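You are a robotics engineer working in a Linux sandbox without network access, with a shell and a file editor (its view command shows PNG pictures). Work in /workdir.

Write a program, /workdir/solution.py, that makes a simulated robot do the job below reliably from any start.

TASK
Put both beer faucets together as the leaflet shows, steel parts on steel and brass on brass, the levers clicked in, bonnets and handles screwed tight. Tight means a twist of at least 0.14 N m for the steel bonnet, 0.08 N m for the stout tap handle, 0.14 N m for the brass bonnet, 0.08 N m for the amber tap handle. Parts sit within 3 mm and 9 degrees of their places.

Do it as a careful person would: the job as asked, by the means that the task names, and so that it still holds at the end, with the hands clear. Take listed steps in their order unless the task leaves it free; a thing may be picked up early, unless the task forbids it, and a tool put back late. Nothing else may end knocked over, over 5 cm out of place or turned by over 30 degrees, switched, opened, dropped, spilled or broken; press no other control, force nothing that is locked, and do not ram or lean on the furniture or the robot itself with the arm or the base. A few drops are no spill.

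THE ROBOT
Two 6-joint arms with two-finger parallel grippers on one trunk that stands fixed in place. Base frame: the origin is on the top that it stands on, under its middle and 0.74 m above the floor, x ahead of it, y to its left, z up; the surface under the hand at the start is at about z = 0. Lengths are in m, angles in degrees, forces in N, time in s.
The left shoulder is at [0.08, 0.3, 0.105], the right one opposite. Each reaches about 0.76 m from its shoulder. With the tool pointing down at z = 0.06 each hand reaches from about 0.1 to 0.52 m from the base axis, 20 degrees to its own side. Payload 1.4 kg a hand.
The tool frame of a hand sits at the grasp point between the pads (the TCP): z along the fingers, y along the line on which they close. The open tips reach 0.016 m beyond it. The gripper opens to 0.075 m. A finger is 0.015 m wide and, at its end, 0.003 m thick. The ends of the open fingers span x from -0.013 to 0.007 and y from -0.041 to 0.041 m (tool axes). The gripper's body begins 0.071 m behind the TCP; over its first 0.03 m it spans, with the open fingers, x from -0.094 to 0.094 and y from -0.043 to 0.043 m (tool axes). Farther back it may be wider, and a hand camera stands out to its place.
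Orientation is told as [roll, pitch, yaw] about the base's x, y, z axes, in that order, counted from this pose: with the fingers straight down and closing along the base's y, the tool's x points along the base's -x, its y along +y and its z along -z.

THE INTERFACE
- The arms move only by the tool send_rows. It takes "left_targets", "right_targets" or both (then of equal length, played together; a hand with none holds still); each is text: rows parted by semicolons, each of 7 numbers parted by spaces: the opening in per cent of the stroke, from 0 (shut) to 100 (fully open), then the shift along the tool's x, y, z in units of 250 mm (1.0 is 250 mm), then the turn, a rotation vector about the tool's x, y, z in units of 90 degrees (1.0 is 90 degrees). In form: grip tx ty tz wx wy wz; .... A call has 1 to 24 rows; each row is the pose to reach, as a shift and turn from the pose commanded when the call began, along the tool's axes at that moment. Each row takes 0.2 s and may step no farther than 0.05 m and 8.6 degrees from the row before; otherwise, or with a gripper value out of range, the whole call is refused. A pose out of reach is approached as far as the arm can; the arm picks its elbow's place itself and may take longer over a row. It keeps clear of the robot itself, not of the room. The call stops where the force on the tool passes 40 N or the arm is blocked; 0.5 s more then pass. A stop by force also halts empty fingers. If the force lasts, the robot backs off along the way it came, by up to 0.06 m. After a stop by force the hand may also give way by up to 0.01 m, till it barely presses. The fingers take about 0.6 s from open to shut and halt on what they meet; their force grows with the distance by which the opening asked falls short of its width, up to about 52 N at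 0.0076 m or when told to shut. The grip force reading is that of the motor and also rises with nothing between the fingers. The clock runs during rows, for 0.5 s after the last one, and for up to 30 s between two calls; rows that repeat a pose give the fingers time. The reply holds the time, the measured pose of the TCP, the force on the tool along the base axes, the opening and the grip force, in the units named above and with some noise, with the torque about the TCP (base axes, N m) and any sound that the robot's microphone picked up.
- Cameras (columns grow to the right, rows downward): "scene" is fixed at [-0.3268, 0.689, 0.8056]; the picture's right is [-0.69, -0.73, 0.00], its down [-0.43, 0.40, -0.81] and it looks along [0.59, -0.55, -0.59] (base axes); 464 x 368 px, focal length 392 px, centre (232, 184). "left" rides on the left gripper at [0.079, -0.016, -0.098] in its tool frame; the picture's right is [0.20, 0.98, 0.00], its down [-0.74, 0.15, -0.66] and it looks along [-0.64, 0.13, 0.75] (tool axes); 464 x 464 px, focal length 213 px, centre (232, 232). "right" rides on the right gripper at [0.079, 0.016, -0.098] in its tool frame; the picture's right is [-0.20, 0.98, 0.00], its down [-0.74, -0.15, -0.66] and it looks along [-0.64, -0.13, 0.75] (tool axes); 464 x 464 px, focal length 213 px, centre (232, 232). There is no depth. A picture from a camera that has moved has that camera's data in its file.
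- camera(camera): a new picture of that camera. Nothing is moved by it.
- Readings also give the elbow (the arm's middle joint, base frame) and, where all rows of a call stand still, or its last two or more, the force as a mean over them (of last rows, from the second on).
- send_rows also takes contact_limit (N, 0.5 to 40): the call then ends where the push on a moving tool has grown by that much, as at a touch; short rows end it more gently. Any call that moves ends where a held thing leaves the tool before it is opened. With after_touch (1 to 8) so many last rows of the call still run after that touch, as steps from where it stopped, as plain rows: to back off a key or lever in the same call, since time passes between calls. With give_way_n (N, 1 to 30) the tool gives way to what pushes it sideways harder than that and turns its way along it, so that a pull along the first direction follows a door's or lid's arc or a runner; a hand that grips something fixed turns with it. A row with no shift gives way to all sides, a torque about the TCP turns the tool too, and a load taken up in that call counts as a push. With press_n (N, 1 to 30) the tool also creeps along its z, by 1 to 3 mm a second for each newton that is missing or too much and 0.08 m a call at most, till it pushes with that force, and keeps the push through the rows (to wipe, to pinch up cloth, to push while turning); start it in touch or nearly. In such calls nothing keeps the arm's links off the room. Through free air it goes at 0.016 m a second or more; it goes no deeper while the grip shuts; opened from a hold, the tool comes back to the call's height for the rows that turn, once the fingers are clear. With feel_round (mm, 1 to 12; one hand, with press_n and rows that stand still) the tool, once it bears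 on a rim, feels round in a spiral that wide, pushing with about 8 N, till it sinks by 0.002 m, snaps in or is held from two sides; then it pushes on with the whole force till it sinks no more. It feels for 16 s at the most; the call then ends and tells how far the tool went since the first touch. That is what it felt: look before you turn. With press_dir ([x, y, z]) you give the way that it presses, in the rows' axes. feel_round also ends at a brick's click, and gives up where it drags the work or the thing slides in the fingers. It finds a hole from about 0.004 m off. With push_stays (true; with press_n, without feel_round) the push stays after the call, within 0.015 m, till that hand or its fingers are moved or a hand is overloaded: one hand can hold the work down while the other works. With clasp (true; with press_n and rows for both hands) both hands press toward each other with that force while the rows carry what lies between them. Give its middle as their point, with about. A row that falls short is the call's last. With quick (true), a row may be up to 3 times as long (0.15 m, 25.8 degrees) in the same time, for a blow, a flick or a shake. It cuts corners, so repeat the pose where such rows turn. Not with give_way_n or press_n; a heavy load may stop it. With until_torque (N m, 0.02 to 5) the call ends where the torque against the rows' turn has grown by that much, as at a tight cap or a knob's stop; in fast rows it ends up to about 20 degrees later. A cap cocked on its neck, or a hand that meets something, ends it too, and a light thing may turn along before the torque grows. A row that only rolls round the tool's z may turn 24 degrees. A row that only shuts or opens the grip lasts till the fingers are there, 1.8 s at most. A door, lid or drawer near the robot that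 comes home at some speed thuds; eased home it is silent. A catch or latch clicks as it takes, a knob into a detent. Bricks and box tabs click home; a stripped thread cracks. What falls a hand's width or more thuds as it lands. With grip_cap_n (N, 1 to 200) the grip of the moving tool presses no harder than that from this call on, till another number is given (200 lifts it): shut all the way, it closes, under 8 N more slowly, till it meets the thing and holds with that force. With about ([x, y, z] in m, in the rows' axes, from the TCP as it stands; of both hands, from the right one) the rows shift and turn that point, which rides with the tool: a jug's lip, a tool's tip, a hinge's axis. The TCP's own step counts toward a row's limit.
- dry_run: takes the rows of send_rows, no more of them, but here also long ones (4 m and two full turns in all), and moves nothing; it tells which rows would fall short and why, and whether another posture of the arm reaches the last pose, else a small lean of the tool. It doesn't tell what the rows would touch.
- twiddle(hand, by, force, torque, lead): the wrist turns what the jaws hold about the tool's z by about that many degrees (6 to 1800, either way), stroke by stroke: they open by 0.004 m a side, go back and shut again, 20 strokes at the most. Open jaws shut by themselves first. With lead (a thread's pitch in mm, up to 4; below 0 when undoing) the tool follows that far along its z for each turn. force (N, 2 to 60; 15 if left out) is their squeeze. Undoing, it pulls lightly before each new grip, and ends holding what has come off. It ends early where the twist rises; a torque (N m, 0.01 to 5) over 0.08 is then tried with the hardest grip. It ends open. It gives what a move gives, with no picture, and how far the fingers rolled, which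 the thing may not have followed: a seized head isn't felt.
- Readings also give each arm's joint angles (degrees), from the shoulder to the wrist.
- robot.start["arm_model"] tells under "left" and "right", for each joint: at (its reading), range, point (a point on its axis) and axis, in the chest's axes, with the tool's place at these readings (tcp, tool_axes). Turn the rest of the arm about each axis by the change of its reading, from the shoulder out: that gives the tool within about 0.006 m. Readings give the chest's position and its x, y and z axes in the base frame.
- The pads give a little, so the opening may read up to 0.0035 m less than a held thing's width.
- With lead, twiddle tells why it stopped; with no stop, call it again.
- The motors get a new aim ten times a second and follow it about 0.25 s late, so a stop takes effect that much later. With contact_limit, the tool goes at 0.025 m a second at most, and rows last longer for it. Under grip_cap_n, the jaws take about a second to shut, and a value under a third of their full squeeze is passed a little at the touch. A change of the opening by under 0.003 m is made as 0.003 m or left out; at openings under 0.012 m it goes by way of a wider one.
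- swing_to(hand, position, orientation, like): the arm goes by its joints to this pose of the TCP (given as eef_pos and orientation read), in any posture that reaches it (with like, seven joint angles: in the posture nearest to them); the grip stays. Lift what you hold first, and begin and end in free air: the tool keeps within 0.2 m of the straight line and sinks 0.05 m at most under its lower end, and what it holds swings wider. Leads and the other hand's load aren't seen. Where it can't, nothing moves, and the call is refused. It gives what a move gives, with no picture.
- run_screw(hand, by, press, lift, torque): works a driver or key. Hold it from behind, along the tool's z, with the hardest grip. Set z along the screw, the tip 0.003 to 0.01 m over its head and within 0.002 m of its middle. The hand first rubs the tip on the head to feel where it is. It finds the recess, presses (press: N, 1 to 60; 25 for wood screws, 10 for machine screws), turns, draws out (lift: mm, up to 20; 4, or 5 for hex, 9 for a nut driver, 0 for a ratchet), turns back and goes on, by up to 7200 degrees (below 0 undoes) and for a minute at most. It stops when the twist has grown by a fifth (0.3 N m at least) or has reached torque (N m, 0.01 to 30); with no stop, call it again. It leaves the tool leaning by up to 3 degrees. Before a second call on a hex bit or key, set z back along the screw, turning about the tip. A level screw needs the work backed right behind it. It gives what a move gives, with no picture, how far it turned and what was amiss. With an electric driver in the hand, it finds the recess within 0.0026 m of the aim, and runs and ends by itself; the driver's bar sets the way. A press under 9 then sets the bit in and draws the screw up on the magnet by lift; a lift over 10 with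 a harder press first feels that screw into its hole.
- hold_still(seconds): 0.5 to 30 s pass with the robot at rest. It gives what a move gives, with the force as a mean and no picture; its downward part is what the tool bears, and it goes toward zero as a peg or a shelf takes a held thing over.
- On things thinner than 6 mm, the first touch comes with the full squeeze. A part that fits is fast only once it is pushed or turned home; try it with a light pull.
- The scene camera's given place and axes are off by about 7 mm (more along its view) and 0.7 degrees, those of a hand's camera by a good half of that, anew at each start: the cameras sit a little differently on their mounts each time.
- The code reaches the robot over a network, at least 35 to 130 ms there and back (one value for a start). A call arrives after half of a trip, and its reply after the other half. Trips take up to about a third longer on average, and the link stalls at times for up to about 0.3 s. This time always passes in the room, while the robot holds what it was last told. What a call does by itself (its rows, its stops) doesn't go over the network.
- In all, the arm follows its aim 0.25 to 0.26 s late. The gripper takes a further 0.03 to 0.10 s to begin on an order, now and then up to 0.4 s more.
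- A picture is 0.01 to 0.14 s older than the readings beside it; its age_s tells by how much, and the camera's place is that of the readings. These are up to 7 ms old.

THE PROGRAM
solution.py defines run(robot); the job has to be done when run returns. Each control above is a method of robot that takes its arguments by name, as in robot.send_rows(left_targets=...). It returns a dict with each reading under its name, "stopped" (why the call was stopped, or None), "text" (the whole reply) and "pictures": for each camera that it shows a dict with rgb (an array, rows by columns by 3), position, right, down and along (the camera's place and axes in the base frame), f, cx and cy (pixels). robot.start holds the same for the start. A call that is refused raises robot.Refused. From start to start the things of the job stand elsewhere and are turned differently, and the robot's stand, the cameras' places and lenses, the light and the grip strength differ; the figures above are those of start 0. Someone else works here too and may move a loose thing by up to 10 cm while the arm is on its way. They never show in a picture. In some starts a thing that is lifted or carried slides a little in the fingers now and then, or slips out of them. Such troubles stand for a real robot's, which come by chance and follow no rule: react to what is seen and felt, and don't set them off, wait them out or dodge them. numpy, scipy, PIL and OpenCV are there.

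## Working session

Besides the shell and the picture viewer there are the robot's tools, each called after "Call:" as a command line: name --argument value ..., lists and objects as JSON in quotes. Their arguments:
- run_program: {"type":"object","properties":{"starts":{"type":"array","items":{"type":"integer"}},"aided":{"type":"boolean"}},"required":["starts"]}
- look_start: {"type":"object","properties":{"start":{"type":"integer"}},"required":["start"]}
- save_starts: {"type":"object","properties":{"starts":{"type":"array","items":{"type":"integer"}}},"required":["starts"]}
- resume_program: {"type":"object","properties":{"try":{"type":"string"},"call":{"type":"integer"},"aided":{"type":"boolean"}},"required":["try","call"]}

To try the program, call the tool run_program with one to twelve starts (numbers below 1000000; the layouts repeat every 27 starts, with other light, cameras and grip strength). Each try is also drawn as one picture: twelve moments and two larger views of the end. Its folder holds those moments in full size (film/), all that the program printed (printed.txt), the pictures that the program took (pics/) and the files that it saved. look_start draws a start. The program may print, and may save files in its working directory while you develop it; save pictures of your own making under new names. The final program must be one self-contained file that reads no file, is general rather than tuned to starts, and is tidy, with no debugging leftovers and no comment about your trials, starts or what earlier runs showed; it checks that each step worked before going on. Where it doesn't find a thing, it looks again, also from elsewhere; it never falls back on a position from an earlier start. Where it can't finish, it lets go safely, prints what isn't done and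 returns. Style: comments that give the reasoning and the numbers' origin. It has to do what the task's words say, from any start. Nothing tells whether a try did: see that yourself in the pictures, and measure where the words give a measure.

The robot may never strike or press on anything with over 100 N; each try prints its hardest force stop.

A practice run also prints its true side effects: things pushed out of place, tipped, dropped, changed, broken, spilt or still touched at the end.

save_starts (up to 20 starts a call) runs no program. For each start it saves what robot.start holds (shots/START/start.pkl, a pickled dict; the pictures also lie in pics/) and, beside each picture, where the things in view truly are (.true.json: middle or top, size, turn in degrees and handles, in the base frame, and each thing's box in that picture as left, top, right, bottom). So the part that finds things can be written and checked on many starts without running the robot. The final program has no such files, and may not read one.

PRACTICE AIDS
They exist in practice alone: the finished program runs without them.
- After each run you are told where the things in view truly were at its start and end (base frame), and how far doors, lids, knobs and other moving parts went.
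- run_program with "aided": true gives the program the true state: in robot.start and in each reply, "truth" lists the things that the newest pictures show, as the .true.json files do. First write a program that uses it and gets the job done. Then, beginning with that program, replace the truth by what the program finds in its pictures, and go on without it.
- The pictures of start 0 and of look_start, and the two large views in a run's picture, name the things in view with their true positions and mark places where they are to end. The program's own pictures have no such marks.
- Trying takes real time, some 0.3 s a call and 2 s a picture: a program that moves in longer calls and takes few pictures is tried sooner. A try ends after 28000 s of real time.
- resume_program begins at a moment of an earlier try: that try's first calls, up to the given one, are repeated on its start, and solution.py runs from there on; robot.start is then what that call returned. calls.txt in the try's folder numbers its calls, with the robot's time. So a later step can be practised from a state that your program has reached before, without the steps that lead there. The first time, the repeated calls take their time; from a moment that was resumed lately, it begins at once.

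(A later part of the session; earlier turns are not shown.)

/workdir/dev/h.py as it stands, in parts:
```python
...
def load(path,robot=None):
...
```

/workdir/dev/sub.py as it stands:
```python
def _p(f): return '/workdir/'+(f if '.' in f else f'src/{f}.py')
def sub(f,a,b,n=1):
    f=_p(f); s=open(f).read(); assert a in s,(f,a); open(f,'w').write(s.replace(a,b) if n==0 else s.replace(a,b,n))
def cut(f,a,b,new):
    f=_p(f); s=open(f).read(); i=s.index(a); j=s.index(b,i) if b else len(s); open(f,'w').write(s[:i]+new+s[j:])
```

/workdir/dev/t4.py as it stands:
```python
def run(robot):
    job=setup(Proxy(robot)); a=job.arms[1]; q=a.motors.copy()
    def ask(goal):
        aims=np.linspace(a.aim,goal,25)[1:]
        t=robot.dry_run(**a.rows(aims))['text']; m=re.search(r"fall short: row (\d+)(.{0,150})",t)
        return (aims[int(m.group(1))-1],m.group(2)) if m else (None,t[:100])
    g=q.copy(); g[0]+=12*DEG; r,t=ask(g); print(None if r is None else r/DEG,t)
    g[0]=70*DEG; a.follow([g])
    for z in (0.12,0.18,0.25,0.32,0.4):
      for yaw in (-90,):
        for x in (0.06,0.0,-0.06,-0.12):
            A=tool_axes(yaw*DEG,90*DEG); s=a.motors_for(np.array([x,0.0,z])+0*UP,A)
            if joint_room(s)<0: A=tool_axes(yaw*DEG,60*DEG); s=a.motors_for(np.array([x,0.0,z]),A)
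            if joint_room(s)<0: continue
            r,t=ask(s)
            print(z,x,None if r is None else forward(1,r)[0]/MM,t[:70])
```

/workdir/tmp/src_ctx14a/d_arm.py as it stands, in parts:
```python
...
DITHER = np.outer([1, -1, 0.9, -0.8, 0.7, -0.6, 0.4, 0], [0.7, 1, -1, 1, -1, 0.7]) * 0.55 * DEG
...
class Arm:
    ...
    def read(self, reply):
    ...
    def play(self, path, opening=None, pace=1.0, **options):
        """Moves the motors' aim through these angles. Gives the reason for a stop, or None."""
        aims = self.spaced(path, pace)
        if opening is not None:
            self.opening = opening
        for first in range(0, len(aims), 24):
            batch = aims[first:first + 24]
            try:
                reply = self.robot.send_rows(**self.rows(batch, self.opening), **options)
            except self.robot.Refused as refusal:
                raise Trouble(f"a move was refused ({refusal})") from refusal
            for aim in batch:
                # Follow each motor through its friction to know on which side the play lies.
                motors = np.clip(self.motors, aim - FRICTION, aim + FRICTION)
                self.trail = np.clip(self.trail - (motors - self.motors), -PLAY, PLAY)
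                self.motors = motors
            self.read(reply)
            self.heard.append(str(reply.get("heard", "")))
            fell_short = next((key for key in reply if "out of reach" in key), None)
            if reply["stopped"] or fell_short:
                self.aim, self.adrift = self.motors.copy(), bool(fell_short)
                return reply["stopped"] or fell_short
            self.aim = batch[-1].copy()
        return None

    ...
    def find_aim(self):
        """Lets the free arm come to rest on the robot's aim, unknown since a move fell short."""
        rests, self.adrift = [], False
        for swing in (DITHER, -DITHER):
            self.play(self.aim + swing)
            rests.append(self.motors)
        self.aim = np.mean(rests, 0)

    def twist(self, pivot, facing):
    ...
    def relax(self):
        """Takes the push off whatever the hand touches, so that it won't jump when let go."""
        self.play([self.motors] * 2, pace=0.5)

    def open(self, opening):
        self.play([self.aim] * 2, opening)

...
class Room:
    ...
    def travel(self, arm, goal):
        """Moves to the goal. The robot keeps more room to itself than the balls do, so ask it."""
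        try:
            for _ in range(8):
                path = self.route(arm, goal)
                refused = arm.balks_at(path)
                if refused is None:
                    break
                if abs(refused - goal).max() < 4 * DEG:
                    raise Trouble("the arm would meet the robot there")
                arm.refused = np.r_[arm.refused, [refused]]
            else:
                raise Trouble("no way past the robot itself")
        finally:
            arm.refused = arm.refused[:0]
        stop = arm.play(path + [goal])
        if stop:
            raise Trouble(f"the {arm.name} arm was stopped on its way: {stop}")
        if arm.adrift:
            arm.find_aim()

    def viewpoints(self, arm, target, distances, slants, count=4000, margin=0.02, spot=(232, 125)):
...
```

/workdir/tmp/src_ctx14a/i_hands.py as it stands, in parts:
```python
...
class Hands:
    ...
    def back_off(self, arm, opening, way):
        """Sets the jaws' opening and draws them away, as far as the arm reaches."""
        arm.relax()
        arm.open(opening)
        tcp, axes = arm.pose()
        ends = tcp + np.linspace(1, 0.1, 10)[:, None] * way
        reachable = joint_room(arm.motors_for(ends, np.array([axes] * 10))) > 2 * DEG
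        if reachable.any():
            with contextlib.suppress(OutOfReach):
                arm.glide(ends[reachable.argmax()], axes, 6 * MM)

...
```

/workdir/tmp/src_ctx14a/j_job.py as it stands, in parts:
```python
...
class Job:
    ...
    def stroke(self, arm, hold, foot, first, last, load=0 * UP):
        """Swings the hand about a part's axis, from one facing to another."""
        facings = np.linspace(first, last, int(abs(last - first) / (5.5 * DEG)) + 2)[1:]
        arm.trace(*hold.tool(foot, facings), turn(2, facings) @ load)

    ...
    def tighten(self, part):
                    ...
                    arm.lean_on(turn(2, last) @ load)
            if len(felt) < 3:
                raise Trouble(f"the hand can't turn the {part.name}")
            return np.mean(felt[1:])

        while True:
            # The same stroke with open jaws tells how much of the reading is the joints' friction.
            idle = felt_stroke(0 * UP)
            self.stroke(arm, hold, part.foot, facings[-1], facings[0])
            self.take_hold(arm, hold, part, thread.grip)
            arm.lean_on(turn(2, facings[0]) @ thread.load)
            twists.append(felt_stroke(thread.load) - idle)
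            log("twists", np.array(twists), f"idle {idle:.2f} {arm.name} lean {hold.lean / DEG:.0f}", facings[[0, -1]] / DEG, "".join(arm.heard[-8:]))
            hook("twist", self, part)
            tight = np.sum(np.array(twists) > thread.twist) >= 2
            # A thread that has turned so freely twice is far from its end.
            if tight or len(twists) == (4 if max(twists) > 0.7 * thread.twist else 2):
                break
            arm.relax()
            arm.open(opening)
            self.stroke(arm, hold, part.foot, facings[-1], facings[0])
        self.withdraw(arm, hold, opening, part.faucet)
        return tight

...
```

```bash
cd /workdir && cat src/h_plan.py; cat dev/r1.py dev/x30.py dev/x22.py dev/mk.sh; cat dev/final.py
```

```text
# ======================================================================================
# Holds, and which of them lead from where a part lies to its place on a faucet
# ======================================================================================

TIP_CORNERS = np.array([(5.6, 0, 15.6), (-7, 0, 15.6)]) * MM  # as the table feels them
FACINGS = np.arange(-180, 180, 7.5) * DEG
ROLLS = np.array([0, -8, 8, -16, 16, -24, 24]) * DEG  # round a part that lies
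LIFT = 45 * MM  # from a part on the table up to where the arm may travel
RAISE = 15 * MM  # so much of that way is straight up in any case
# To tip a ring, the hand takes it leaning as far one way as the table allows and sets it down
# leaning as far the other way. That makes some 77 degrees, and it falls the rest; a bonnet needs
# the most, 66. These are the holds' leans before and after: from its head onto its side, and from
# there onto its foot.
ONTO_SIDE, ONTO_FOOT = {42: -125, -32: 135}, {57: 42, -47: -32}


class Hold:
    """How a part sits in the jaws: its foot in the tool frame, and the lean that stands it up."""

    def __init__(self, foot, lean, bank=0.0):
        self.foot, self.lean, self.bank = foot, lean, bank
        self.axis = tool_axes(0, lean, bank)[2]

    @staticmethod
    def on(arm, foot, axis, centred=True):
        """The hold of a hand on a part in this pose. Closing jaws centre it and turn it square."""
        tcp, axes = arm.pose()
        foot, axis = np.array([foot - tcp, axis]) @ axes * [1, not centred, 1]
        return Hold(foot, np.arctan2(-axis[0], -axis[2]), np.arcsin(axis[1]))

    @staticmethod
    def from_end(lean, gap, bank=0.0):
        """The fingers reach down a part till `gap` above its foot."""
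        hold = Hold(np.array([-0.7 + 4 * np.sin(lean), 0, 15.6]) * MM, lean, bank)
        return hold.slid(hold.gap() - gap)

    @staticmethod
    def from_side(lean, height, depth):
        """The fingers cross a part at this height and reach `depth` past its axis."""
        hold = Hold(TIP_CORNERS.mean(0), lean)
        across = np.sign(lean) * np.array([-np.cos(lean), 0, np.sin(lean)])
        beyond = ((TIP_CORNERS - hold.foot) @ across).max()
        return Hold(hold.foot + (beyond - depth) * across - height * hold.axis, lean)

    def slid(self, way):
        return Hold(self.foot + way * self.axis, self.lean, self.bank)

    def tipped(self, shape, lean):
        """The same grip, reckoned with the part turned about its middle to another lean."""
        return Hold(self.foot + shape.length / 2 * (self.axis - tool_axes(0, lean)[2]), lean)

    def gap(self):
        return ((TIP_CORNERS - self.foot) @ self.axis).min()

    def tool(self, foot, facing, frame=np.eye(3)):
        """The tool's pose with the part's foot there and its axis along the frame's z."""
        axes = frame @ tool_axes(facing, self.lean, self.bank)
        tcp = foot - axes @ self.foot
        return tcp, np.broadcast_to(axes, tcp.shape + (3,))

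    def part_pose(self, arm):
        tcp, axes = arm.pose()
        return tcp + axes @ self.foot, axes @ self.axis

    def balls(self, shape):
        if shape.length < 0.03:
            return np.array([[*(self.foot + shape.length / 2 * self.axis),
                              np.hypot(shape.radius, shape.length / 2) - 1 * MM]])
        heights = np.linspace(3 * MM, shape.length - 4 * MM, 9)
        return np.c_[self.foot + heights[:, None] * self.axis, shape.radius_at(heights)]


class Fitting:
    """How a kind of part goes on. Heights are of its foot, in mm above the neck's rim.

    top: what it has to clear; mouth: where it catches if it is off centre; end: how far it
    goes in by itself; home: where it belongs. `force` is the grip that carries it.
    """

    def __init__(self, top, mouth, end, home, force):
        self.top, self.mouth, self.end, self.home = np.array([top, mouth, end, home]) * MM
        self.force = force


STEM = 35.4  # the top of a lever that is clicked in
FITTINGS = {SEAT: Fitting(0, 0, -3.1, -25.4, 25), LEVER: Fitting(0, 0, -15.3, -25.4, 40),
            CUP: Fitting(STEM, STEM, -3.1, -7.5, 25), BONNET: Fitting(STEM, STEM - 13, -4, -8, 25),
            COLLAR: Fitting(STEM, STEM, 9.3, 9.3, 25), HANDLE: Fitting(STEM, STEM, 27.7, 23.3, 50)}
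RING_GAP = 3.1 * MM  # a ring stands out this far under the fingertips


class Faucet:
    def __init__(self, metal, beer, rim):
        self.metal, self.beer, self.rim = metal, beer, rim

    def at(self, height):
        return self.rim + np.multiply.outer(height, UP)


class Pick:
    """A way to take a part: by this arm with this hold, from this side of it.

    The hand leaves by the shift `rise`, which clears the part's place, and on to `way_out`.
    A ring that is to be tipped is set down with the lean `tips_to`.
    """

    def __init__(self, arm, hold, spin, width, opening, rise, way_out, merit, tips_to):
        self.arm, self.hold, self.spin, self.merit, self.tips_to = arm, hold, spin, merit, tips_to
        self.width, self.opening, self.rise, self.way_out = width, opening, rise, way_out
        self.slants = rise[:2].any()

    def tool(self, part):
        return self.hold.tool(part.foot, self.spin, part_frame(part.axis))


def part_frame(axis):
    """Axes with z along a part; where it lies, x points down."""
    if axis[2] > 0.7:
        return from_rotvec(np.cross(UP, axis))
    down = unit(axis * axis[2] - UP)
    return np.stack([down, np.cross(axis, down), axis], 1)


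def holds_for(part):
    """Holds that the table allows, each with its spins, the part's width there and a merit.

    The camera on one side and the gripper's body on the other let the tool lean from -28 to
    38 degrees over the table.
    """
    shape = part.shape
    if part.stands():
        # At the necks the wrist's range asks for some 22 degrees.
        return [(Hold.from_end(lean * DEG, RING_GAP), FACINGS, 2 * shape.radius,
                 -abs(lean - 22) / 80) for lean in (22, 29, 36, 12, 0, -12, -22)]
    # A lever by its stem, a handle near its middle: lower down, the fingers would meet the faucet.
    height, depth = {LEVER: (38 * MM, 3.8 * MM), HANDLE: (55 * MM, 8.7 * MM)}.get(
        shape, (shape.length / 2, 4 * MM))
    others = {LEVER: (8, -8), HANDLE: (8, -8, 16, -16)}.get(shape, ())
    heights = height + np.r_[0, others] * MM
    return [(Hold.from_side(lean * DEG, at, depth), ROLLS + np.pi * (lean < 0),
             2 * shape.radius_at(at), -abs(abs(lean) - 64) / 200 - abs(at - height) / (80 * MM))
            for lean in (64, 72, 81, 90, 102, 115, -64, -77, -90, -102, -115) for at in heights]


def tipping_holds(part, leans):
    gap = max(RING_GAP, part.shape.length - 11 * MM)
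    return [(Hold.from_end(lean * DEG, gap),
             FACINGS if part.stands() else ROLLS + np.pi * (lean < 0), 2 * part.shape.radius, 0)
            for lean in leans]


def awkward_holds(shape):
    """Holds for a ring close to an arm's foot; they only serve to move it away.

    The hand may slant sideways too, and may take the ring with the edges of its pads.
    """
    holds = []
    for lean, bank, short in itertools.product((-27, -17, -6, 17, 33), (0, 14, -14, 24, -24),
                                               (0, 4.5, -4.5)):
        # The lower finger just clears the mat, and the upper one has to reach the ring.
        slant = abs(np.sin(bank * DEG))
        gap = 0.7 * MM + (shape.radius + 4.5 * MM) * slant
        if gap + shape.radius * slant < shape.length - 2.5 * MM:
            hold = Hold.from_end(lean * DEG, gap, bank * DEG)
            hold.foot += short * MM * tool_axes(0, hold.lean, hold.bank)[0]
            holds.append((hold, FACINGS, 2 * shape.radius + 5 * MM * slant,
                          -0.25 - slant - abs(short) / 50))
    return holds


class Planner:
    def __init__(self, scene):
        self.scene, self.room = scene, scene.room
        self.spurned = {side: np.zeros((0, 6)) for side in scene.arms}  # postures that failed

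    def spurn(self, arm, tcp, axes):
        self.spurned[arm.side] = np.r_[self.spurned[arm.side], [arm.motors_for(tcp, axes)]]

    def is_spurned(self, arm, motors):
        return (abs(motors[..., None, :] - self.spurned[arm.side]).max(-1) < 4 * DEG).any(-1)

    def comfort(self, arm, tcps, axes, opening, ignore=()):
        """How well (up to 1; under 0: not at all) the arm can take each row of tool poses."""
        motors = arm.motors_for(tcps, axes)
        merit = np.minimum((joint_room(motors) - 2.5 * DEG) / (12 * DEG), 1).min(-1)
        merit[self.is_spurned(arm, motors).any(-1)] = -1
        usable = merit > 0
        gaps = self.room.clearance(arm, motors[usable].reshape(-1, 6), opening, NO_LOAD, ignore,
                                   working=True)
        gaps = gaps.reshape(-1, motors.shape[-2]).min(-1)
        # Near the ends of the wrist's sway, small moves of the tool take large ones of the joints.
        sway = abs(motors[usable, :, 4] - np.pi / 2).max(-1)
        merit[usable] = np.minimum(merit[usable], gaps / (6 * MM)) * (1 - (sway / 1.6)**2)
        return merit

    def at_faucet(self, arm, hold, faucet, heights, opening, ignore=()):
        """The comfort of each of FACINGS, with the held part's foot at these heights."""
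        tcps, axes = hold.tool(faucet.at(np.array(heights)), FACINGS[:, None])
        return self.comfort(arm, tcps, axes, opening, ignore)

    def ways_on(self, arm, hold, part, faucet, width):
        fitting = FITTINGS[part.shape]
        heights = fitting.top + 15 * MM, fitting.end + 4 * MM
        return self.at_faucet(arm, hold, faucet, heights, width + 8 * MM, [part.name])

    def picks(self, part, arms, faucet=None, ignore=(), known=None):
        """Ways to take a part, best first; with a faucet, only those that lead on to there."""
        tips = {}
        if faucet and part.needs_tipping():
            tips = ONTO_SIDE if part.stands() else ONTO_FOOT
        holds = tipping_holds(part, tips) if tips else holds_for(part)
        picks, known = [], {} if known is None else known
        from_foot = from_guard(part.middle()) * [1, 1, 0]
        cramped = not faucet and np.linalg.norm(from_foot) < 0.08 + part.is_rod * 0.03
        if cramped and part.stands():
            holds += awkward_holds(part.shape)
        for (hold, spins, width, merit), arm in itertools.product(holds, arms):
            key = arm.side, hold.lean, *hold.foot
            if faucet and not tips and key not in known:
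                known[key] = hold.lean > 0 and self.ways_on(arm, hold, part, faucet, width).max()
            onward = known[key] if faucet and not tips else 1
            if onward <= 0:
                continue
            outward = (part.middle() - arm_foot(arm.side)) * [1, 1, 0]
            # Close to its own foot the hand has no room straight up; far out it sees poorly.
            way_out = LIFT * (UP + unit(outward) * (np.linalg.norm(outward) < 0.15))
            merit -= max(np.linalg.norm(outward) - 0.35, 0) * 2
            tcps, axes = hold.tool(part.foot, spins[:, None], part_frame(part.axis))
            ways = [(13 * MM, RAISE * UP, way_out, 0), (7 * MM, RAISE * UP, way_out, 0.25),
                    (10 * MM, RAISE * UP, 1.5 * RAISE * UP, 0.35)]
            if cramped:
                # The guard overhangs the mat, so the jaws come in low, under its edge.
                slide = unit(np.cross(axes[..., 1], UP))
                slide *= np.sign(slide @ from_foot)[..., None]
                ways[2] = 9 * MM, 12 * MM * UP + 20 * MM * slide, LIFT * (UP + slide), 0.2
            for slack, rise, way, cost in ways:
                shifts = np.concatenate([0 * tcps, 0 * tcps + rise, 0 * tcps + way], 1)
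                comfort = self.comfort(arm, tcps + shifts, np.repeat(axes, 3, 1), width + slack,
                                       [part.name, *ignore])
                worth = (np.sqrt(np.maximum(comfort, 0) * onward) + merit - cost
                         - (not part.stands()) * abs(np.sin(spins)))
                picks += [Pick(arm, hold, spins[k], width, width + slack, *shifts[k, 1:], worth[k],
                               tips.get(round(hold.lean / DEG)))
                          for k in np.flatnonzero(comfort > 0)]
        return sorted(picks, key=lambda pick: -pick.merit)

    def resting_places(self, arm, part, hold, opening, faucet):
        """Poses on the bare mat, best first, that a held part can be brought to.

        With a faucet, those come first from which it can then be taken on toward there.
        """
        spots, known = self.scene.spots(0.42)[::7], {}
        lies = part.is_rod or abs(hold.lean) > 50 * DEG
        free = self.room.distance(spots, [part.name], 0.1) - part.is_rod * part.shape.length / 2
        away = level_distance(spots, arm_foot(arm.side))
        merit = (np.minimum(free, 0.06) - 0.3 * abs(away - 0.24)
                 - 0.05 * level_distance(spots, arm.pose()[0]))
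        usable = (free > 0.025) & (spots[:, 0] > 0.08)
        turns = np.array(sorted(range(-150, 181, 30), key=abs)) * DEG
        others = []
        for spot in spots[usable][np.argsort(-merit[usable])][:60]:
            for yaw in azimuth(spot - arm_foot(arm.side)) + turns:
                pose = lying_pose(part.shape, spot, yaw) if lies else (spot * [1, 1, 0], UP)
                ghost = part.lying(*pose)
                spin = np.pi * (hold.lean < 0) if lies else yaw
                tcp, axes = hold.tool(ghost.foot, spin, part_frame(ghost.axis))
                if self.comfort(arm, tcp + np.array([[[0], [LIFT]]]) * UP, np.array([[axes] * 2]),
                                opening, [part.name])[0] > 0.25:
                    arms = [arm] if ghost.needs_tipping() else self.scene.arms.values()
                    picks = self.picks(ghost, arms, faucet, known=known) if faucet else []
                    onward = picks[0].merit if picks else -np.inf
                    if not faucet or onward > 0.4:
                        yield ghost.foot, ghost.axis, spin
                    else:
                        others.append((onward, ghost.foot, ghost.axis, spin))
        yield from (place[1:] for place in sorted(others, key=lambda place: -place[0]))
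import traceback
STEPS=[(k,i) for k in('seat','lever','cup','bonnet','collar','handle') for i in(0,1)]
def h_hold(h,view,hold,tag='hold'):
    r=h.scene.robot; f,a=hold.part_pose(h.arm); mid=f+a*h.part.shape.length/2; t=true_of(r,h.part,mid); name=f'{r.n:04d}_{tag}'
    overlay(view,[(h.part.shape,*h.hold.part_pose(h.arm)),(h.part.shape,f,a)],name,*((120,2) if h.part.is_rod else (40,6)))
    v=copy.copy(view); v.rgb=v.rgb.astype(np.uint8); dump((v,h.part,h.hold,hold,h.arm.pose(),t),name+'.pkl')
    if t: log('  true',tag,(mid-t['centre'])/MM,'tilt %.0f/%d'%(np.arccos(a[2])/DEG,t['tilt']))
def h_over(job,faucet):
    h=job.hands; h_hold(h,job.scene.look(h.arm),h.hold,'over')
class Halt(BaseException): pass
def h_straight(job,part,views,f,a):
    r=job.scene.robot; t=true_of(r,part,part.middle())
    for k,v in enumerate(views): overlay(v,[(part.shape,part.foot,UP),(part.shape,f,a)],f'{r.n:04d}_straight{k}',120,2)
    if t: log('  true straight',t['centre'],t['tilt'],t['yaw'])
def h_watch(h,views,hold):
    r=h.scene.robot; f,a=hold.part_pose(h.arm); mid=f+a*h.part.shape.length/2; t=true_of(r,h.part,mid); name=f'{r.n:04d}_watch'
    for k,v in enumerate(views): overlay(v,[(h.part.shape,*h.hold.part_pose(h.arm)),(h.part.shape,f,a)],name+str(k),120,2)
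    vs=[v.showing(v.rgb.astype(np.uint8)) for v in views]; dump((vs,h.part,h.hold,hold,h.arm.pose(),t),name+'.pkl')
    if t: log('  true watch',(mid-t['centre'])/MM,'tilt %.0f/%d'%(np.arccos(a[2])/DEG,t['tilt']))
def h_mishap(job,trouble):
    r=job.scene.robot; log('MISHAP',r.n,trouble,'|',' < '.join(f.name for f in traceback.extract_tb(trouble.__traceback__)[::-1][:4]),''.join(job.arms[1].heard[-3:]+job.arms[-1].heard[-3:]))
    if not isinstance(trouble,Trouble): log(traceback.format_exc()); print('EXC',repr(trouble))
    dump((job,r.n,r.truth),f'mis{r.n}.pkl'); MIS.append(r.n)
    if len(MIS)>=6 and r.n-MIS[-4]<900 or r.n>2600: raise Halt
MIS=[]
def rel(job,part):
    r=job.scene.robot; T={t['name']:t for t in r.seen}; h=T.get(TN.get(part.name,part.name)); l=T.get(part.faucet.metal+' lever')
    return h and (l and round(h['yaw']-l['yaw'])%360,h['yaw'],h['tilt'],h['centre'])
def h_twist(job,part): log('   rel',rel(job,part))
_tighten=Job.tighten
def tighten(job,part): h_twist(job,part); return _tighten(job,part)
Job.tighten=tighten
def h_inspect(h,p,V):
    if p.tumbled:
        r=h.scene.robot; t=true_of(r,p,p.middle()); log('  INSPECT',p.name,'stands' if p.stands() else 'lies',p.axis,t and ((p.middle()-t['centre'])/MM,t['tilt'],t['yaw']))
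        if t: dump((V,p,t,None),f'ring_{p.name.replace(" ","_")}{r.n}_{"up" if t["tilt"]<45 else "side" if t["tilt"]<135 else "down"}.pkl')
HOOKS.update(inspect=h_inspect,twist=h_twist,hold=h_hold,over=h_over,straight=h_straight,watch=h_watch,mishap=h_mishap)
def peek(job,arm,n):
    room=job.room; r=job.scene.robot
    for i,f in enumerate(job.faucets):
        P,E=room.viewpoints(arm,f.rim,(0.08,0.14),(0,25*DEG),20000); ok=room.in_sight(arm,P,E,f.rim+5*MM*UP); P,E=P[ok],E[ok]
        if room.visit(arm,P,unit(E-f.rim)[:,2]-np.linalg.norm(E-f.rim,axis=1)):
            v=job.scene.look(arm); v.rgb=v.rgb.astype(np.uint8); dump((v,f.rim,i<=n,job.scene.mats[arm.side]),f'peek{n}{i}.pkl')
def steps(job,first=0,last=12):
    r=job.scene.robot
    for n,(kind,i) in list(enumerate(STEPS))[first:last]:
        f=job.faucets[i]; log('=====',n,kind,f.metal,'call',r.n,'t',r.last['time'])
        if n==max(first,6): r.camera(camera='scene')
        try:
            if not job.insist(job.fit,kind,f): log('GAVE UP'); print('GAVE UP',n); return
        except Halt: return
        except Exception: traceback.print_exc(); log(traceback.format_exc()); return
        p=job.part_for(kind,f); a=min(job.arms.values(),key=lambda a:level_distance(a.pose()[0],f.rim)); snap(a.look(),f'{r.n:04d}_done'); t=true_of(r,p,p.middle())
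        if t: log('  done',t['centre'],t['tilt'],(p.middle()-t['centre'])/MM)
        dump((job,r.n,r.truth),f'ck{n+1}.pkl'); log('CK',n+1,r.n)
    if last<12: return
    for f in job.faucets: job.insist(job.finish,f)
    for a in job.arms.values(): job.room.park(a)
    import resource; log('END',r.n,r.last['time'],'MB',resource.getrusage(0).ru_maxrss//1024)
def run(robot):
    job=Job(Proxy(robot)); job.look_over(); job.scene.calibration.sightings=[]; r=job.scene.robot
    dump((job,r.n,r.truth),'ck0.pkl'); log('CK',0,r.n,[p.name for p in job.scene.parts if p.foot is None]); steps(job)
_ts=Scene.take_stock
def take_stock(sc,views):
    r=sc.robot; keep=sc.calibration.sightings; sc.calibration.sightings=[]; dump((sc,views,r.truth),f'views{r.n}.pkl'); sc.calibration.sightings=keep
    log('STOCK',r.n,len(views),sc.calibration.stand*[1e3,1e3,1/DEG]); _ts(sc,views)
    for p in sc.parts:
        L=r.truth.get(TN.get(p.name,p.name),[])
        if p.foot is not None and L: log('  off',p.name,min(((p.middle()-t['centre'])/MM for t in L),key=np.linalg.norm))
        elif p.faucet is None: log('  MISSING',p.name,[t['centre'] for t in L])
Scene.take_stock=take_stock
def run(robot):
    job=Job(Proxy(robot)); job.look_over(); job.scene.calibration.sightings=[]; r=job.scene.robot
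    dump((job,r.n,r.truth),'ck0.pkl'); log('CK',0,r.n,[p.name for p in job.scene.parts if p.foot is None])
#!/bin/bash
cd /workdir; cat src/*.py dev/h.py "$@" > solution.py
import ast,glob
src=''.join(open(f).read() for f in sorted(glob.glob('/workdir/src/*.py')))
lines=src.split('\n'); drop=set()
for n in ast.walk(ast.parse(src)):
    if isinstance(n,ast.Expr) and isinstance(n.value,ast.Call) and getattr(n.value.func,'id','') in('log','hook'):
        drop|=set(range(n.lineno-1,n.end_lineno))
out='\n'.join(l for i,l in enumerate(lines) if i not in drop)
compile(out,'solution.py','exec')
open('/workdir/solution.py','w').write(out)
for i,l in enumerate(out.split('\n')):
    if len(l)>100: print(i+1,len(l),l)
```

```bash
cd /workdir && grep -n "BLOCKED" -B3 -A3 runs/083_start21/log.txt | head -70; cat tmp/t5.py; ls runs/083_start21 | head -30; grep -c BLOCKED runs/*/log.txt | grep -v ":0"
```

```text
396-left 28 width 25.0  [-1.04  1.13  1.95]
397-left 0 width 26.2  [-2.1   0.07  1.59]
398-   rel (279, 60.0, 0, [0.135, 0.111, 0.206])
399:BLOCKED 97.5 [9 0 3]
400-twists [0.14] idle 0.14 right lean 32 [105.  60.] 
401-   rel (258, 24.0, 5, [0.138, 0.117, 0.207])
402:BLOCKED 97.5 [9 0 3]
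403-twists [0.14 0.1 ] idle 0.13 right lean 32 [105.  60.] 
404-   rel (259, -17.0, 5, [0.137, 0.117, 0.207])
405-  done [0.135, 0.11, 0.207] 0 [-9.9  -0.75 -0.8 ]
--
495-left 50 width 24.5  [-0.38 -0.81  0.38]
496-left 0 width 26.5  [-1.21 -1.76 -0.24]
497-   rel (271, -46.0, 1, [0.134, -0.011, 0.206])
498:BLOCKED 90.0 [9 0 3]
499-twists [0.16] idle 0.09 right lean 32 [97.5 52.5] 
500-   rel (252, -93.0, 5, [0.138, -0.004, 0.206])
501:BLOCKED 97.5 [9 0 3]
502-twists [0.16 0.11] idle 0.13 right lean 32 [97.5 52.5] 
503-   rel (251, -145.0, 4, [0.137, -0.004, 0.206])
504-  done [0.134, -0.01, 0.207] 0 [-11.27  -0.73  -0.8 ]
exec(open('/workdir/dev/lib.py').read())
out=[]
for lg in sorted(glob.glob('runs/0[6-8]*/log.txt')):
    t=open(lg).read(); run=os.path.dirname(lg)
    if 'idle' not in t or int(run[5:8])<66: continue
    for step in (10,11):
        m=re.search(r'===== %d .*?(?=CK|\Z)'%step,t,re.S)
        if not m or not os.path.exists(f'{run}/ck{step+1}.pkl'): continue
        tw=re.findall(r'twists \[(.*?)\] idle \S+ (\w+) lean (\d+) \[(.*?)\]',m.group(0))
        if not tw: continue
        job,_,_=load(f'{run}/ck{step+1}.pkl'); f=job.faucets[step-10]; tws,name,lean,fs=tw[-1]; arm=job.arms[1 if name=='left' else -1]; fs=np.linspace(*map(float,fs.split()),7)*DEG
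        hold=Hold.from_end(int(lean)*DEG,78*MM); q=arm.motors_for(*hold.tool(f.at(23.3*MM),fs)); a=arm.pushing(q,turn(2,fs)@np.array([9,0,3.]))
        (p,A),(p2,B)=forward(arm.side,q),forward(arm.side,a)
        out.append((np.linalg.norm(p2-p,axis=1).max()/MM,np.linalg.norm(to_rotvec(A.swapaxes(1,2)@B),axis=1).max()/DEG,abs(a-q).max()/DEG,m.group(0).count('BLOCKED'),run[5:],name,lean,tws))
for o in sorted(out): print('%.0f mm %.1f deg joint %.1f'%o[:3],*o[3:])
for f in sorted(glob.glob('runs/083_start21/ck*.pkl')+glob.glob('runs/083_start21/mis*.pkl'),key=os.path.getmtime):
    j,n,T=load(f); print(n,T['faucet parts card'][0]['centre'][:2],end=' ')
0201_hold.pkl
0201_hold.png
0232_hold.pkl
0232_hold.png
0237_over.pkl
0237_over.png
0250_done.png
0273_hold.pkl
0273_hold.png
0278_over.pkl
0278_over.png
0295_done.png
0541_hold.pkl
0541_hold.png
0667_hold.pkl
0667_hold.png
0980_hold.pkl
0980_hold.png
1009_hold.pkl
1009_hold.png
1015_over.pkl
1015_over.png
1051_done.png
1078_hold.pkl
1078_hold.png
1084_over.pkl
1084_over.png
1117_done.png
1138_hold.pkl
1138_hold.png
runs/083_start21/log.txt:4
runs/083_start48/log.txt:3
```

```bash
cd /workdir && grep -n -i "block" runs/083_start21/calls.txt | cut -c1-400 | head; sed -n 1,3p runs/083_start21/calls.txt | cut -c1-300; cat dev/h.py | head -80
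```

```text
1 3.2 s send_rows
2 6.4 s send_rows
3 6.5 s dry_run

# ---------------- dev harness (not part of the final program) ----------------
import pickle,os,time,sys
np.set_printoptions(precision=2,suppress=True,linewidth=200)
VERBOSE=False
class Proxy:
    def __init__(s,robot):
        s.r=robot; s.start=robot.start; s.Refused=robot.Refused; s.n=0; s.truth={}; s.last=robot.start; s.log=[]; s.note(robot.start)
    def note(s,rep):
        if 'time' in rep: s.last=rep
        s.seen=rep.get('truth') or []
        if isinstance(s.seen,dict): s.seen=s.seen.get('things',[])
        for t in s.seen:
            L=s.truth.setdefault(t['name'],[]); two=t['name'] in('lever seat','bearing cup','drying board')
            if not two: L[:]=[t]; continue
            d=[np.linalg.norm(np.array(o['centre'])-t['centre']) for o in L]
            if d and min(d)<0.01: L[int(np.argmin(d))]=t
            else: L.append(t)
    def __getattr__(s,name):
        f=getattr(s.r,name)
        def call(**k):
            s.n+=1; rep=f(**k); s.note(rep)
            if name=='dry_run' and 'short' in rep['text'] and VERBOSE: print('DRY',rep['text'][:260],len(str(k).split(';')),str(k).split(';')[-1])
            return rep
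        return call
class P_(pickle.Pickler):
    def persistent_id(s,o):
        if isinstance(o,Proxy): return 'robot'
        if isinstance(o,Shape): return next(n for n in('SEAT','CUP','COLLAR','BONNET','LEVER','HANDLE') if globals()[n].length==o.length)
        if isinstance(o,type) and globals().get(o.__name__) is o and o.__name__!='Rotation': return o.__name__
        return None
def dump(o,path):
    with open(path,'wb') as f: P_(f).dump(o)
def load(path,robot=None):
    class U(pickle.Unpickler):
        def persistent_load(s,k): return robot if k=='robot' else globals()[k]
    with open(path,'rb') as f: o=U(f).load()
    if os.path.getmtime(path)<1798370172 and isinstance(o,tuple) and hasattr(o[0],'scene'):
        G=globals(); keep=G['JOINT_GIVE'],G['JOINT_FALL']; q=np.random.default_rng(0).uniform([0,-10,70,30,50,-90],[90,50,130,85,130,90],(300,6))*DEG
        for a in o[0].scene.arms.values():
            G['JOINT_GIVE'],G['JOINT_FALL']=np.array([0,.052,.105,.28,.88,0] if '/070_' in path else [0,.045,.11,.48,1,0])*DEG,0; old=sag(a.side,q)*(1+a.errors[GIVE]); G['JOINT_GIVE'],G['JOINT_FALL']=keep; new=sag(a.side,q)
            for j in range(1,5): k,c=np.polyfit(new[:,j],old[:,j],1); a.errors[ZEROS][j]+=c; a.errors[GIVE][j]=k-1
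    if isinstance(o,tuple) and hasattr(o[0],'scene'):
        for p in o[0].scene.parts: p.to_turn=getattr(p,'to_turn',0); p.inverted=getattr(p,'inverted',False); p.tumbled=getattr(p,'tumbled',False)
    return o
def startno(): return os.path.basename(os.getcwd()).split('start')[-1]
def checkpoint(job,name):
    r=job.scene.robot; job.scene.calibration.sightings=[]; dump((job,r.n,r.truth),f'/workdir/ck/{name}_{startno()}.pkl'); print('CK',name,os.path.basename(os.getcwd()),'call',r.n,'t',r.last['time'])
def restore(robot,name):
    r=Proxy(robot); job,r.n,r.truth=load(f'/workdir/ck/{name}_{startno()}.pkl',r); return job
def snap(view,name): cv2.imwrite(name+'.png',view.rgb[...,::-1].astype(np.uint8))

def log(*a): print(*a,file=LOGF,flush=True)
LOGF=open('log.txt','w') if 'start' in os.path.basename(os.getcwd()) else sys.stdout
HOOKS={}
def hook(name,*a):
    if name in HOOKS: HOOKS[name](*a)
TN={'amber handle':'amber tap handle','stout handle':'stout tap handle','first cup':'bearing cup','second cup':'bearing cup','first seat':'lever seat','second seat':'lever seat'}
def true_of(robot,part,near):
    L=[t for t in robot.seen if t['name']==TN.get(part.name,part.name)]
    return min(L,key=lambda t:np.linalg.norm(t['centre']-near)) if L else None
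def overlay(v,items,name,half=40,z=6):
    c=v.pixels(items[0][1]+items[0][2]*min(items[0][0].length/2,0.03))
    M=np.array([[z,0,z*(half-c[0])],[0,z,z*(half-c[1])]]); im=cv2.warpAffine(v.rgb,M,(2*half*z,)*2,flags=cv2.INTER_CUBIC).clip(0,255).astype(np.uint8)[...,::-1].copy()
    for (shape,place,axis),col in zip(items,[(0,0,255),(0,255,0),(255,255,0)]):
        axes=axes_about(axis); e=shape.edges((v.place-place)@axes,1.5*MM).moved(place,axes)
        for a in v.pixels(e.points)@M[:,:2].T+M[:,2]: cv2.circle(im,tuple((a*16).astype(int)),14,col,-1,cv2.LINE_AA,4)
    cv2.imwrite(name+'.png',im)
def wrap(a): return (a+np.pi)%(2*np.pi)-np.pi
```

```bash
cd /workdir && cat > tmp/e.py <<'E'
exec(open('dev/sub.py').read())
sub('d_arm','self.aim, self.adrift = self.motors.copy(), bool(fell_short)','self.aim, self.adrift = self.motors.copy(), True')
sub('d_arm','''        """Lets the free arm come to rest on the robot's aim, unknown since a move fell short."""
        rests, self.adrift = [], False
        for swing in (DITHER, -DITHER):
            self.play(self.aim + swing)
            rests.append(self.motors)
        self.aim = np.mean(rests, 0)
''','''        """Lets the free arm come to rest on the robot's aim, if a stop has left that unknown."""
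        if self.adrift:
            rests, self.adrift = [], False
            for swing in (DITHER, -DITHER):
                self.play(self.aim + swing)
                rests.append(self.motors)
            self.aim = np.mean(rests, 0)
''')
sub('d_arm','''        if arm.adrift:
            arm.find_aim()
''','''        arm.find_aim()
''')
sub('j_job','''            tight = np.sum(np.array(twists) > thread.twist) >= 2
''','''            arm.relax()
            arm.open(opening)
            arm.find_aim()
            tight = np.sum(np.array(twists) > thread.twist) >= 2
''')
sub('j_job','''                break
            arm.relax()
            arm.open(opening)
            self.stroke(arm, hold, part.foot, facings[-1], facings[0])
''','''                break
            self.stroke(arm, hold, part.foot, facings[-1], facings[0])
''')
E
python3 tmp/e.py; ls runs/082_start23 runs/080_start23 | head -60; cat dev/an30.py; cat tmp/t4.py; cat runs/082_start23/log.txt | tail -40
```

```text
runs/080_start23:
calls.txt
film
film.png
pics
printed.txt
solution.py

runs/082_start23:
calls.txt
ck0.pkl
film
film.png
log.txt
pics
printed.txt
solution.py
views171.pkl
exec(open('/workdir/dev/lib.py').read())
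ims=[]
for run in sys.argv[1:]:
    job,n,truth=load(f'runs/{run}/ck0.pkl'); sc0,V,_=load(sorted(glob.glob(f'runs/{run}/views*.pkl'))[0]); sc=job.scene
    m=Map(V,sc.spots()); P,seen=m.level(2*MM)
    im=np.zeros(seen.shape+(3,)); im[:]=(70,130,70)
    for k,c in ((0,(160,160,160)),(1,(255,255,255)),(2,(0,0,0)),(3,(0,200,230)),(4,(0,0,255)),(5,(255,80,0))): a=P[...,k:k+1]/255; im=im*(1-a)+a*np.array(c)
    im[seen<0.01]=(120,0,120); im=im.astype(np.uint8).copy()
    def draw(solids,col):
        for s in solids: cv2.polylines(im,[cv2.convexHull(m.cells(s.hull()).astype(np.int32))],True,col,1)
    cards=find_cards(m,*sc.by_stand([CARD_ZONE])); print(run,len(cards))
    draw(cards,(0,0,255)); draw(sc.boards,(255,255,0)); draw(sc.robot_feet(),(255,255,0)); draw([s for p in sc.loose_parts() for s in p.solids()],(0,255,255))
    for v in V: cv2.circle(im,tuple(m.cells(v.place[None])[0].astype(int)),3,(255,128,0) if v.side>0 else (0,128,255),-1)
    im=im[::-1,::-1]; im=cv2.resize(im,None,fx=0.75,fy=0.75,interpolation=cv2.INTER_AREA); o=np.zeros((600,780,3),np.uint8); h,w=min(600,im.shape[0]),min(780,im.shape[1]); o[:h,:w]=im[:h,:w]; ims.append(o)
ims+=[0*ims[0]]*(len(ims)%2); cv2.imwrite('tmp/m.png',np.vstack([np.hstack(ims[k:k+2]) for k in range(0,len(ims),2)]))
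exec(open('dev/lib.py').read())
for run in sys.argv[1:]:
    job,n,truth=load(f'runs/{run}/ck0.pkl'); sc=job.scene; pl=job.planner; print(run)
    for p in sc.loose_parts():
        f=job.faucets[1 if p.name.split()[0] in('brass','amber') else 0]
        a=pl.picks(p,sc.arms.values(),f); b=pl.picks(p,sc.arms.values()); o=[q.name for q in sc.loose_parts()]; c=b or pl.picks(p,sc.arms.values(),ignore=o); d=c or pl.picks(p,sc.arms.values(),ignore=o+['cards'])
        sh=lambda L:f"{L[0].arm.name} lean {L[0].hold.lean/DEG:.0f} bank {L[0].hold.bank/DEG:.0f} merit {L[0].merit:.2f} ({len(L)})" if L else '-'
        print(f'  {p.name:14s}',p.middle()/MM,'| on:',sh(a),'| aside:',sh(b),'' if b else '| alone: '+sh(c),'' if c else '| no cards: '+sh(d))
sight False [ 0.36  0.19 -0.8 ] 0.75 144
sight False [ 0.36  0.19 -0.8 ] 0.82 157
sight False [ 0.36  0.19 -0.8 ] 0.76 198
sight False [ 0.36  0.19 -0.8 ] 0.95 155
sight False [ 0.36  0.19 -0.8 ] 0.92 198
sight False [ 0.36  0.19 -0.8 ] 0.24 47
sight False [ 0.36  0.19 -0.8 ] 0.99 176
sight False [ 0.36  0.19 -0.8 ] 0.98 188
sight False [ 0.36  0.19 -0.8 ] 0.85 145
sight False [ 0.36  0.19 -0.8 ] 0.91 177
sight False [ 0.36  0.19 -0.8 ] 0.97 149
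sight False [ 0.36  0.19 -0.8 ] 0.96 118
review right 13 [0.72 0.78 1.5  0.81 1.42 1.25 5.33 0.96 0.67 0.79 0.95 0.66]
STOCK 171 47 [362.22 186.46 -45.83]
robot [-15.78   2.68   0.  ] -1.2426636738445735
find amber handle 0.82 [ 212.91 -206.79   11.32] [-0.33  0.94  0.05]
find stout handle 0.73 [558.84  83.73  25.78] [ 0.77 -0.63 -0.06]
find brass bonnet 0.87 [417.36 381.61   0.28] [0. 0. 1.]
find brass lever 0.67 [438.49 493.31   8.91] [ 0.51 -0.85 -0.08]
find brass collar 0.19 [470.43 450.9    0.67] [0. 0. 1.]
find first cup 0.87 [391.02  52.8    0.01] [-0. -0.  1.]
find second cup 0.83 [585.7  400.82   0.29] [ 0. -0.  1.]
find steel bonnet 0.80 [142.09 -30.96   0.05] [-0. -0.  1.]
find steel lever 0.66 [325.11  -3.81   8.6 ] [ 0.73  0.68 -0.04]
find first seat 0.78 [479.1  369.72   1.1 ] [0. 0. 1.]
find second seat 0.72 [156.81  23.92   2.57] [-0. -0.  1.]
find steel collar 0.78 [571.27 447.25  -0.21] [-0. -0.  1.]
  off amber handle [-17.22   0.25   2.74]
  off stout handle [  30.95 -462.21   11.65]
  off brass bonnet [-8.64 -7.39 -0.22]
  off brass lever [-6.87 -7.65 -0.49]
  MISSING brass collar [[0.52, 0.141, 0.007]]
  off first cup [-13.98  -5.2   -0.49]
  off second cup [-8.3  -9.18 -0.21]
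  off steel bonnet [-14.91  -0.96  -0.45]
  off steel lever [-13.75  -6.02   0.26]
  off first seat [-8.9  -7.28  0.6 ]
  off second seat [-13.19  -3.08   2.07]
  off steel collar [-7.73 -9.75 -0.21]
CK 0 171 ['brass collar']
```

```bash
cd /workdir && python3 dev/an30.py runs/082_start23 2>&1 | tail -5; ls shots/23 shots/23/* | head -20
```

```text
                ~~~~^^^^^^^^^^^^^^^^^^^^^^^
  File "/workdir/dev/h.py", line 37, in load
    with open(path,'rb') as f: o=U(f).load()
         ~~~~^^^^^^^^^^^
FileNotFoundError: [Errno 2] No such file or directory: 'runs/runs/082_start23/ck0.pkl'
shots/23/start.pkl

shots/23:
pics
start.pkl

shots/23/pics:
000_left.json
000_left.png
000_left.true.json
000_right.json
000_right.png
000_right.true.json
000_scene.json
000_scene.png
000_scene.true.json
```

```bash
cd /workdir && python3 dev/an30.py 082_start23 2>&1 | tail -5; python3 -c "
import cv2
a=cv2.imread('tmp/m.png')[:600,:780]; cv2.imwrite('tmp/m.png',cv2.resize(a,None,fx=1.3,fy=1.3))
b=cv2.imread('shots/23/pics/000_scene.png'); cv2.imwrite('tmp/n.png',cv2.resize(b,None,fx=2,fy=2,interpolation=cv2.INTER_CUBIC))
"; python3 -c "
import json
t=json.load(open('/workdir/shots/23/pics/000_scene.true.json'))
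t=t['things'] if isinstance(t,dict) and 'things' in t else t
for x in t: print({k:v for k,v in x.items() if k!='box'})"
```

```text
082_start23 12
{'name': 'lever seat', 'centre': [0.488, 0.377, 0.005], 'size': [0.017, 0.017, 0.009], 'yaw': 70.0, 'tilt': 0, 'foot_top_z': [0.0, 0.009]}
{'name': 'bearing cup', 'centre': [0.594, 0.41, 0.006], 'size': [0.017, 0.017, 0.011], 'yaw': -125.0, 'tilt': 0, 'foot_top_z': [0.0, 0.011]}
{'name': 'steel collar', 'centre': [0.579, 0.457, 0.007], 'size': [0.017, 0.017, 0.014], 'yaw': -113.0, 'tilt': 0, 'foot_top_z': [0.0, 0.014]}
{'name': 'steel bonnet', 'centre': [0.157, -0.03, 0.009], 'size': [0.031, 0.031, 0.017], 'yaw': 36.0, 'tilt': 0, 'foot_top_z': [0.0, 0.017]}
{'name': 'stout tap handle', 'centre': [0.568, 0.513, 0.011], 'size': [0.028, 0.028, 0.104], 'yaw': -35.0, 'tilt': 88, 'foot_top_z': [-0.009, 0.032]}
{'name': 'brass lever', 'centre': [0.461, 0.475, 0.007], 'size': [0.016, 0.016, 0.061], 'yaw': -60.0, 'tilt': 94, 'foot_top_z': [-0.003, 0.017]}
{'name': 'brass bonnet', 'centre': [0.426, 0.389, 0.009], 'size': [0.031, 0.031, 0.017], 'yaw': -103.0, 'tilt': 0, 'foot_top_z': [0.0, 0.017]}
{'name': 'amber tap handle', 'centre': [0.213, -0.158, 0.011], 'size': [0.028, 0.028, 0.104], 'yaw': -154.0, 'tilt': 88, 'foot_top_z': [-0.009, 0.032]}
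{'name': 'drying board', 'centre': [0.247, -0.047, 0.014], 'size': [0.12, 0.07, 0.027], 'yaw': -128.0, 'tilt': 0, 'foot_top_z': [0.0, 0.027]}
{'name': 'faucet parts card', 'centre': [0.492, -0.043, 0.018], 'size': [0.24, 0.15, 0.284], 'yaw': -33.0, 'tilt': 112, 'foot_top_z': [-0.105, 0.141]}
```

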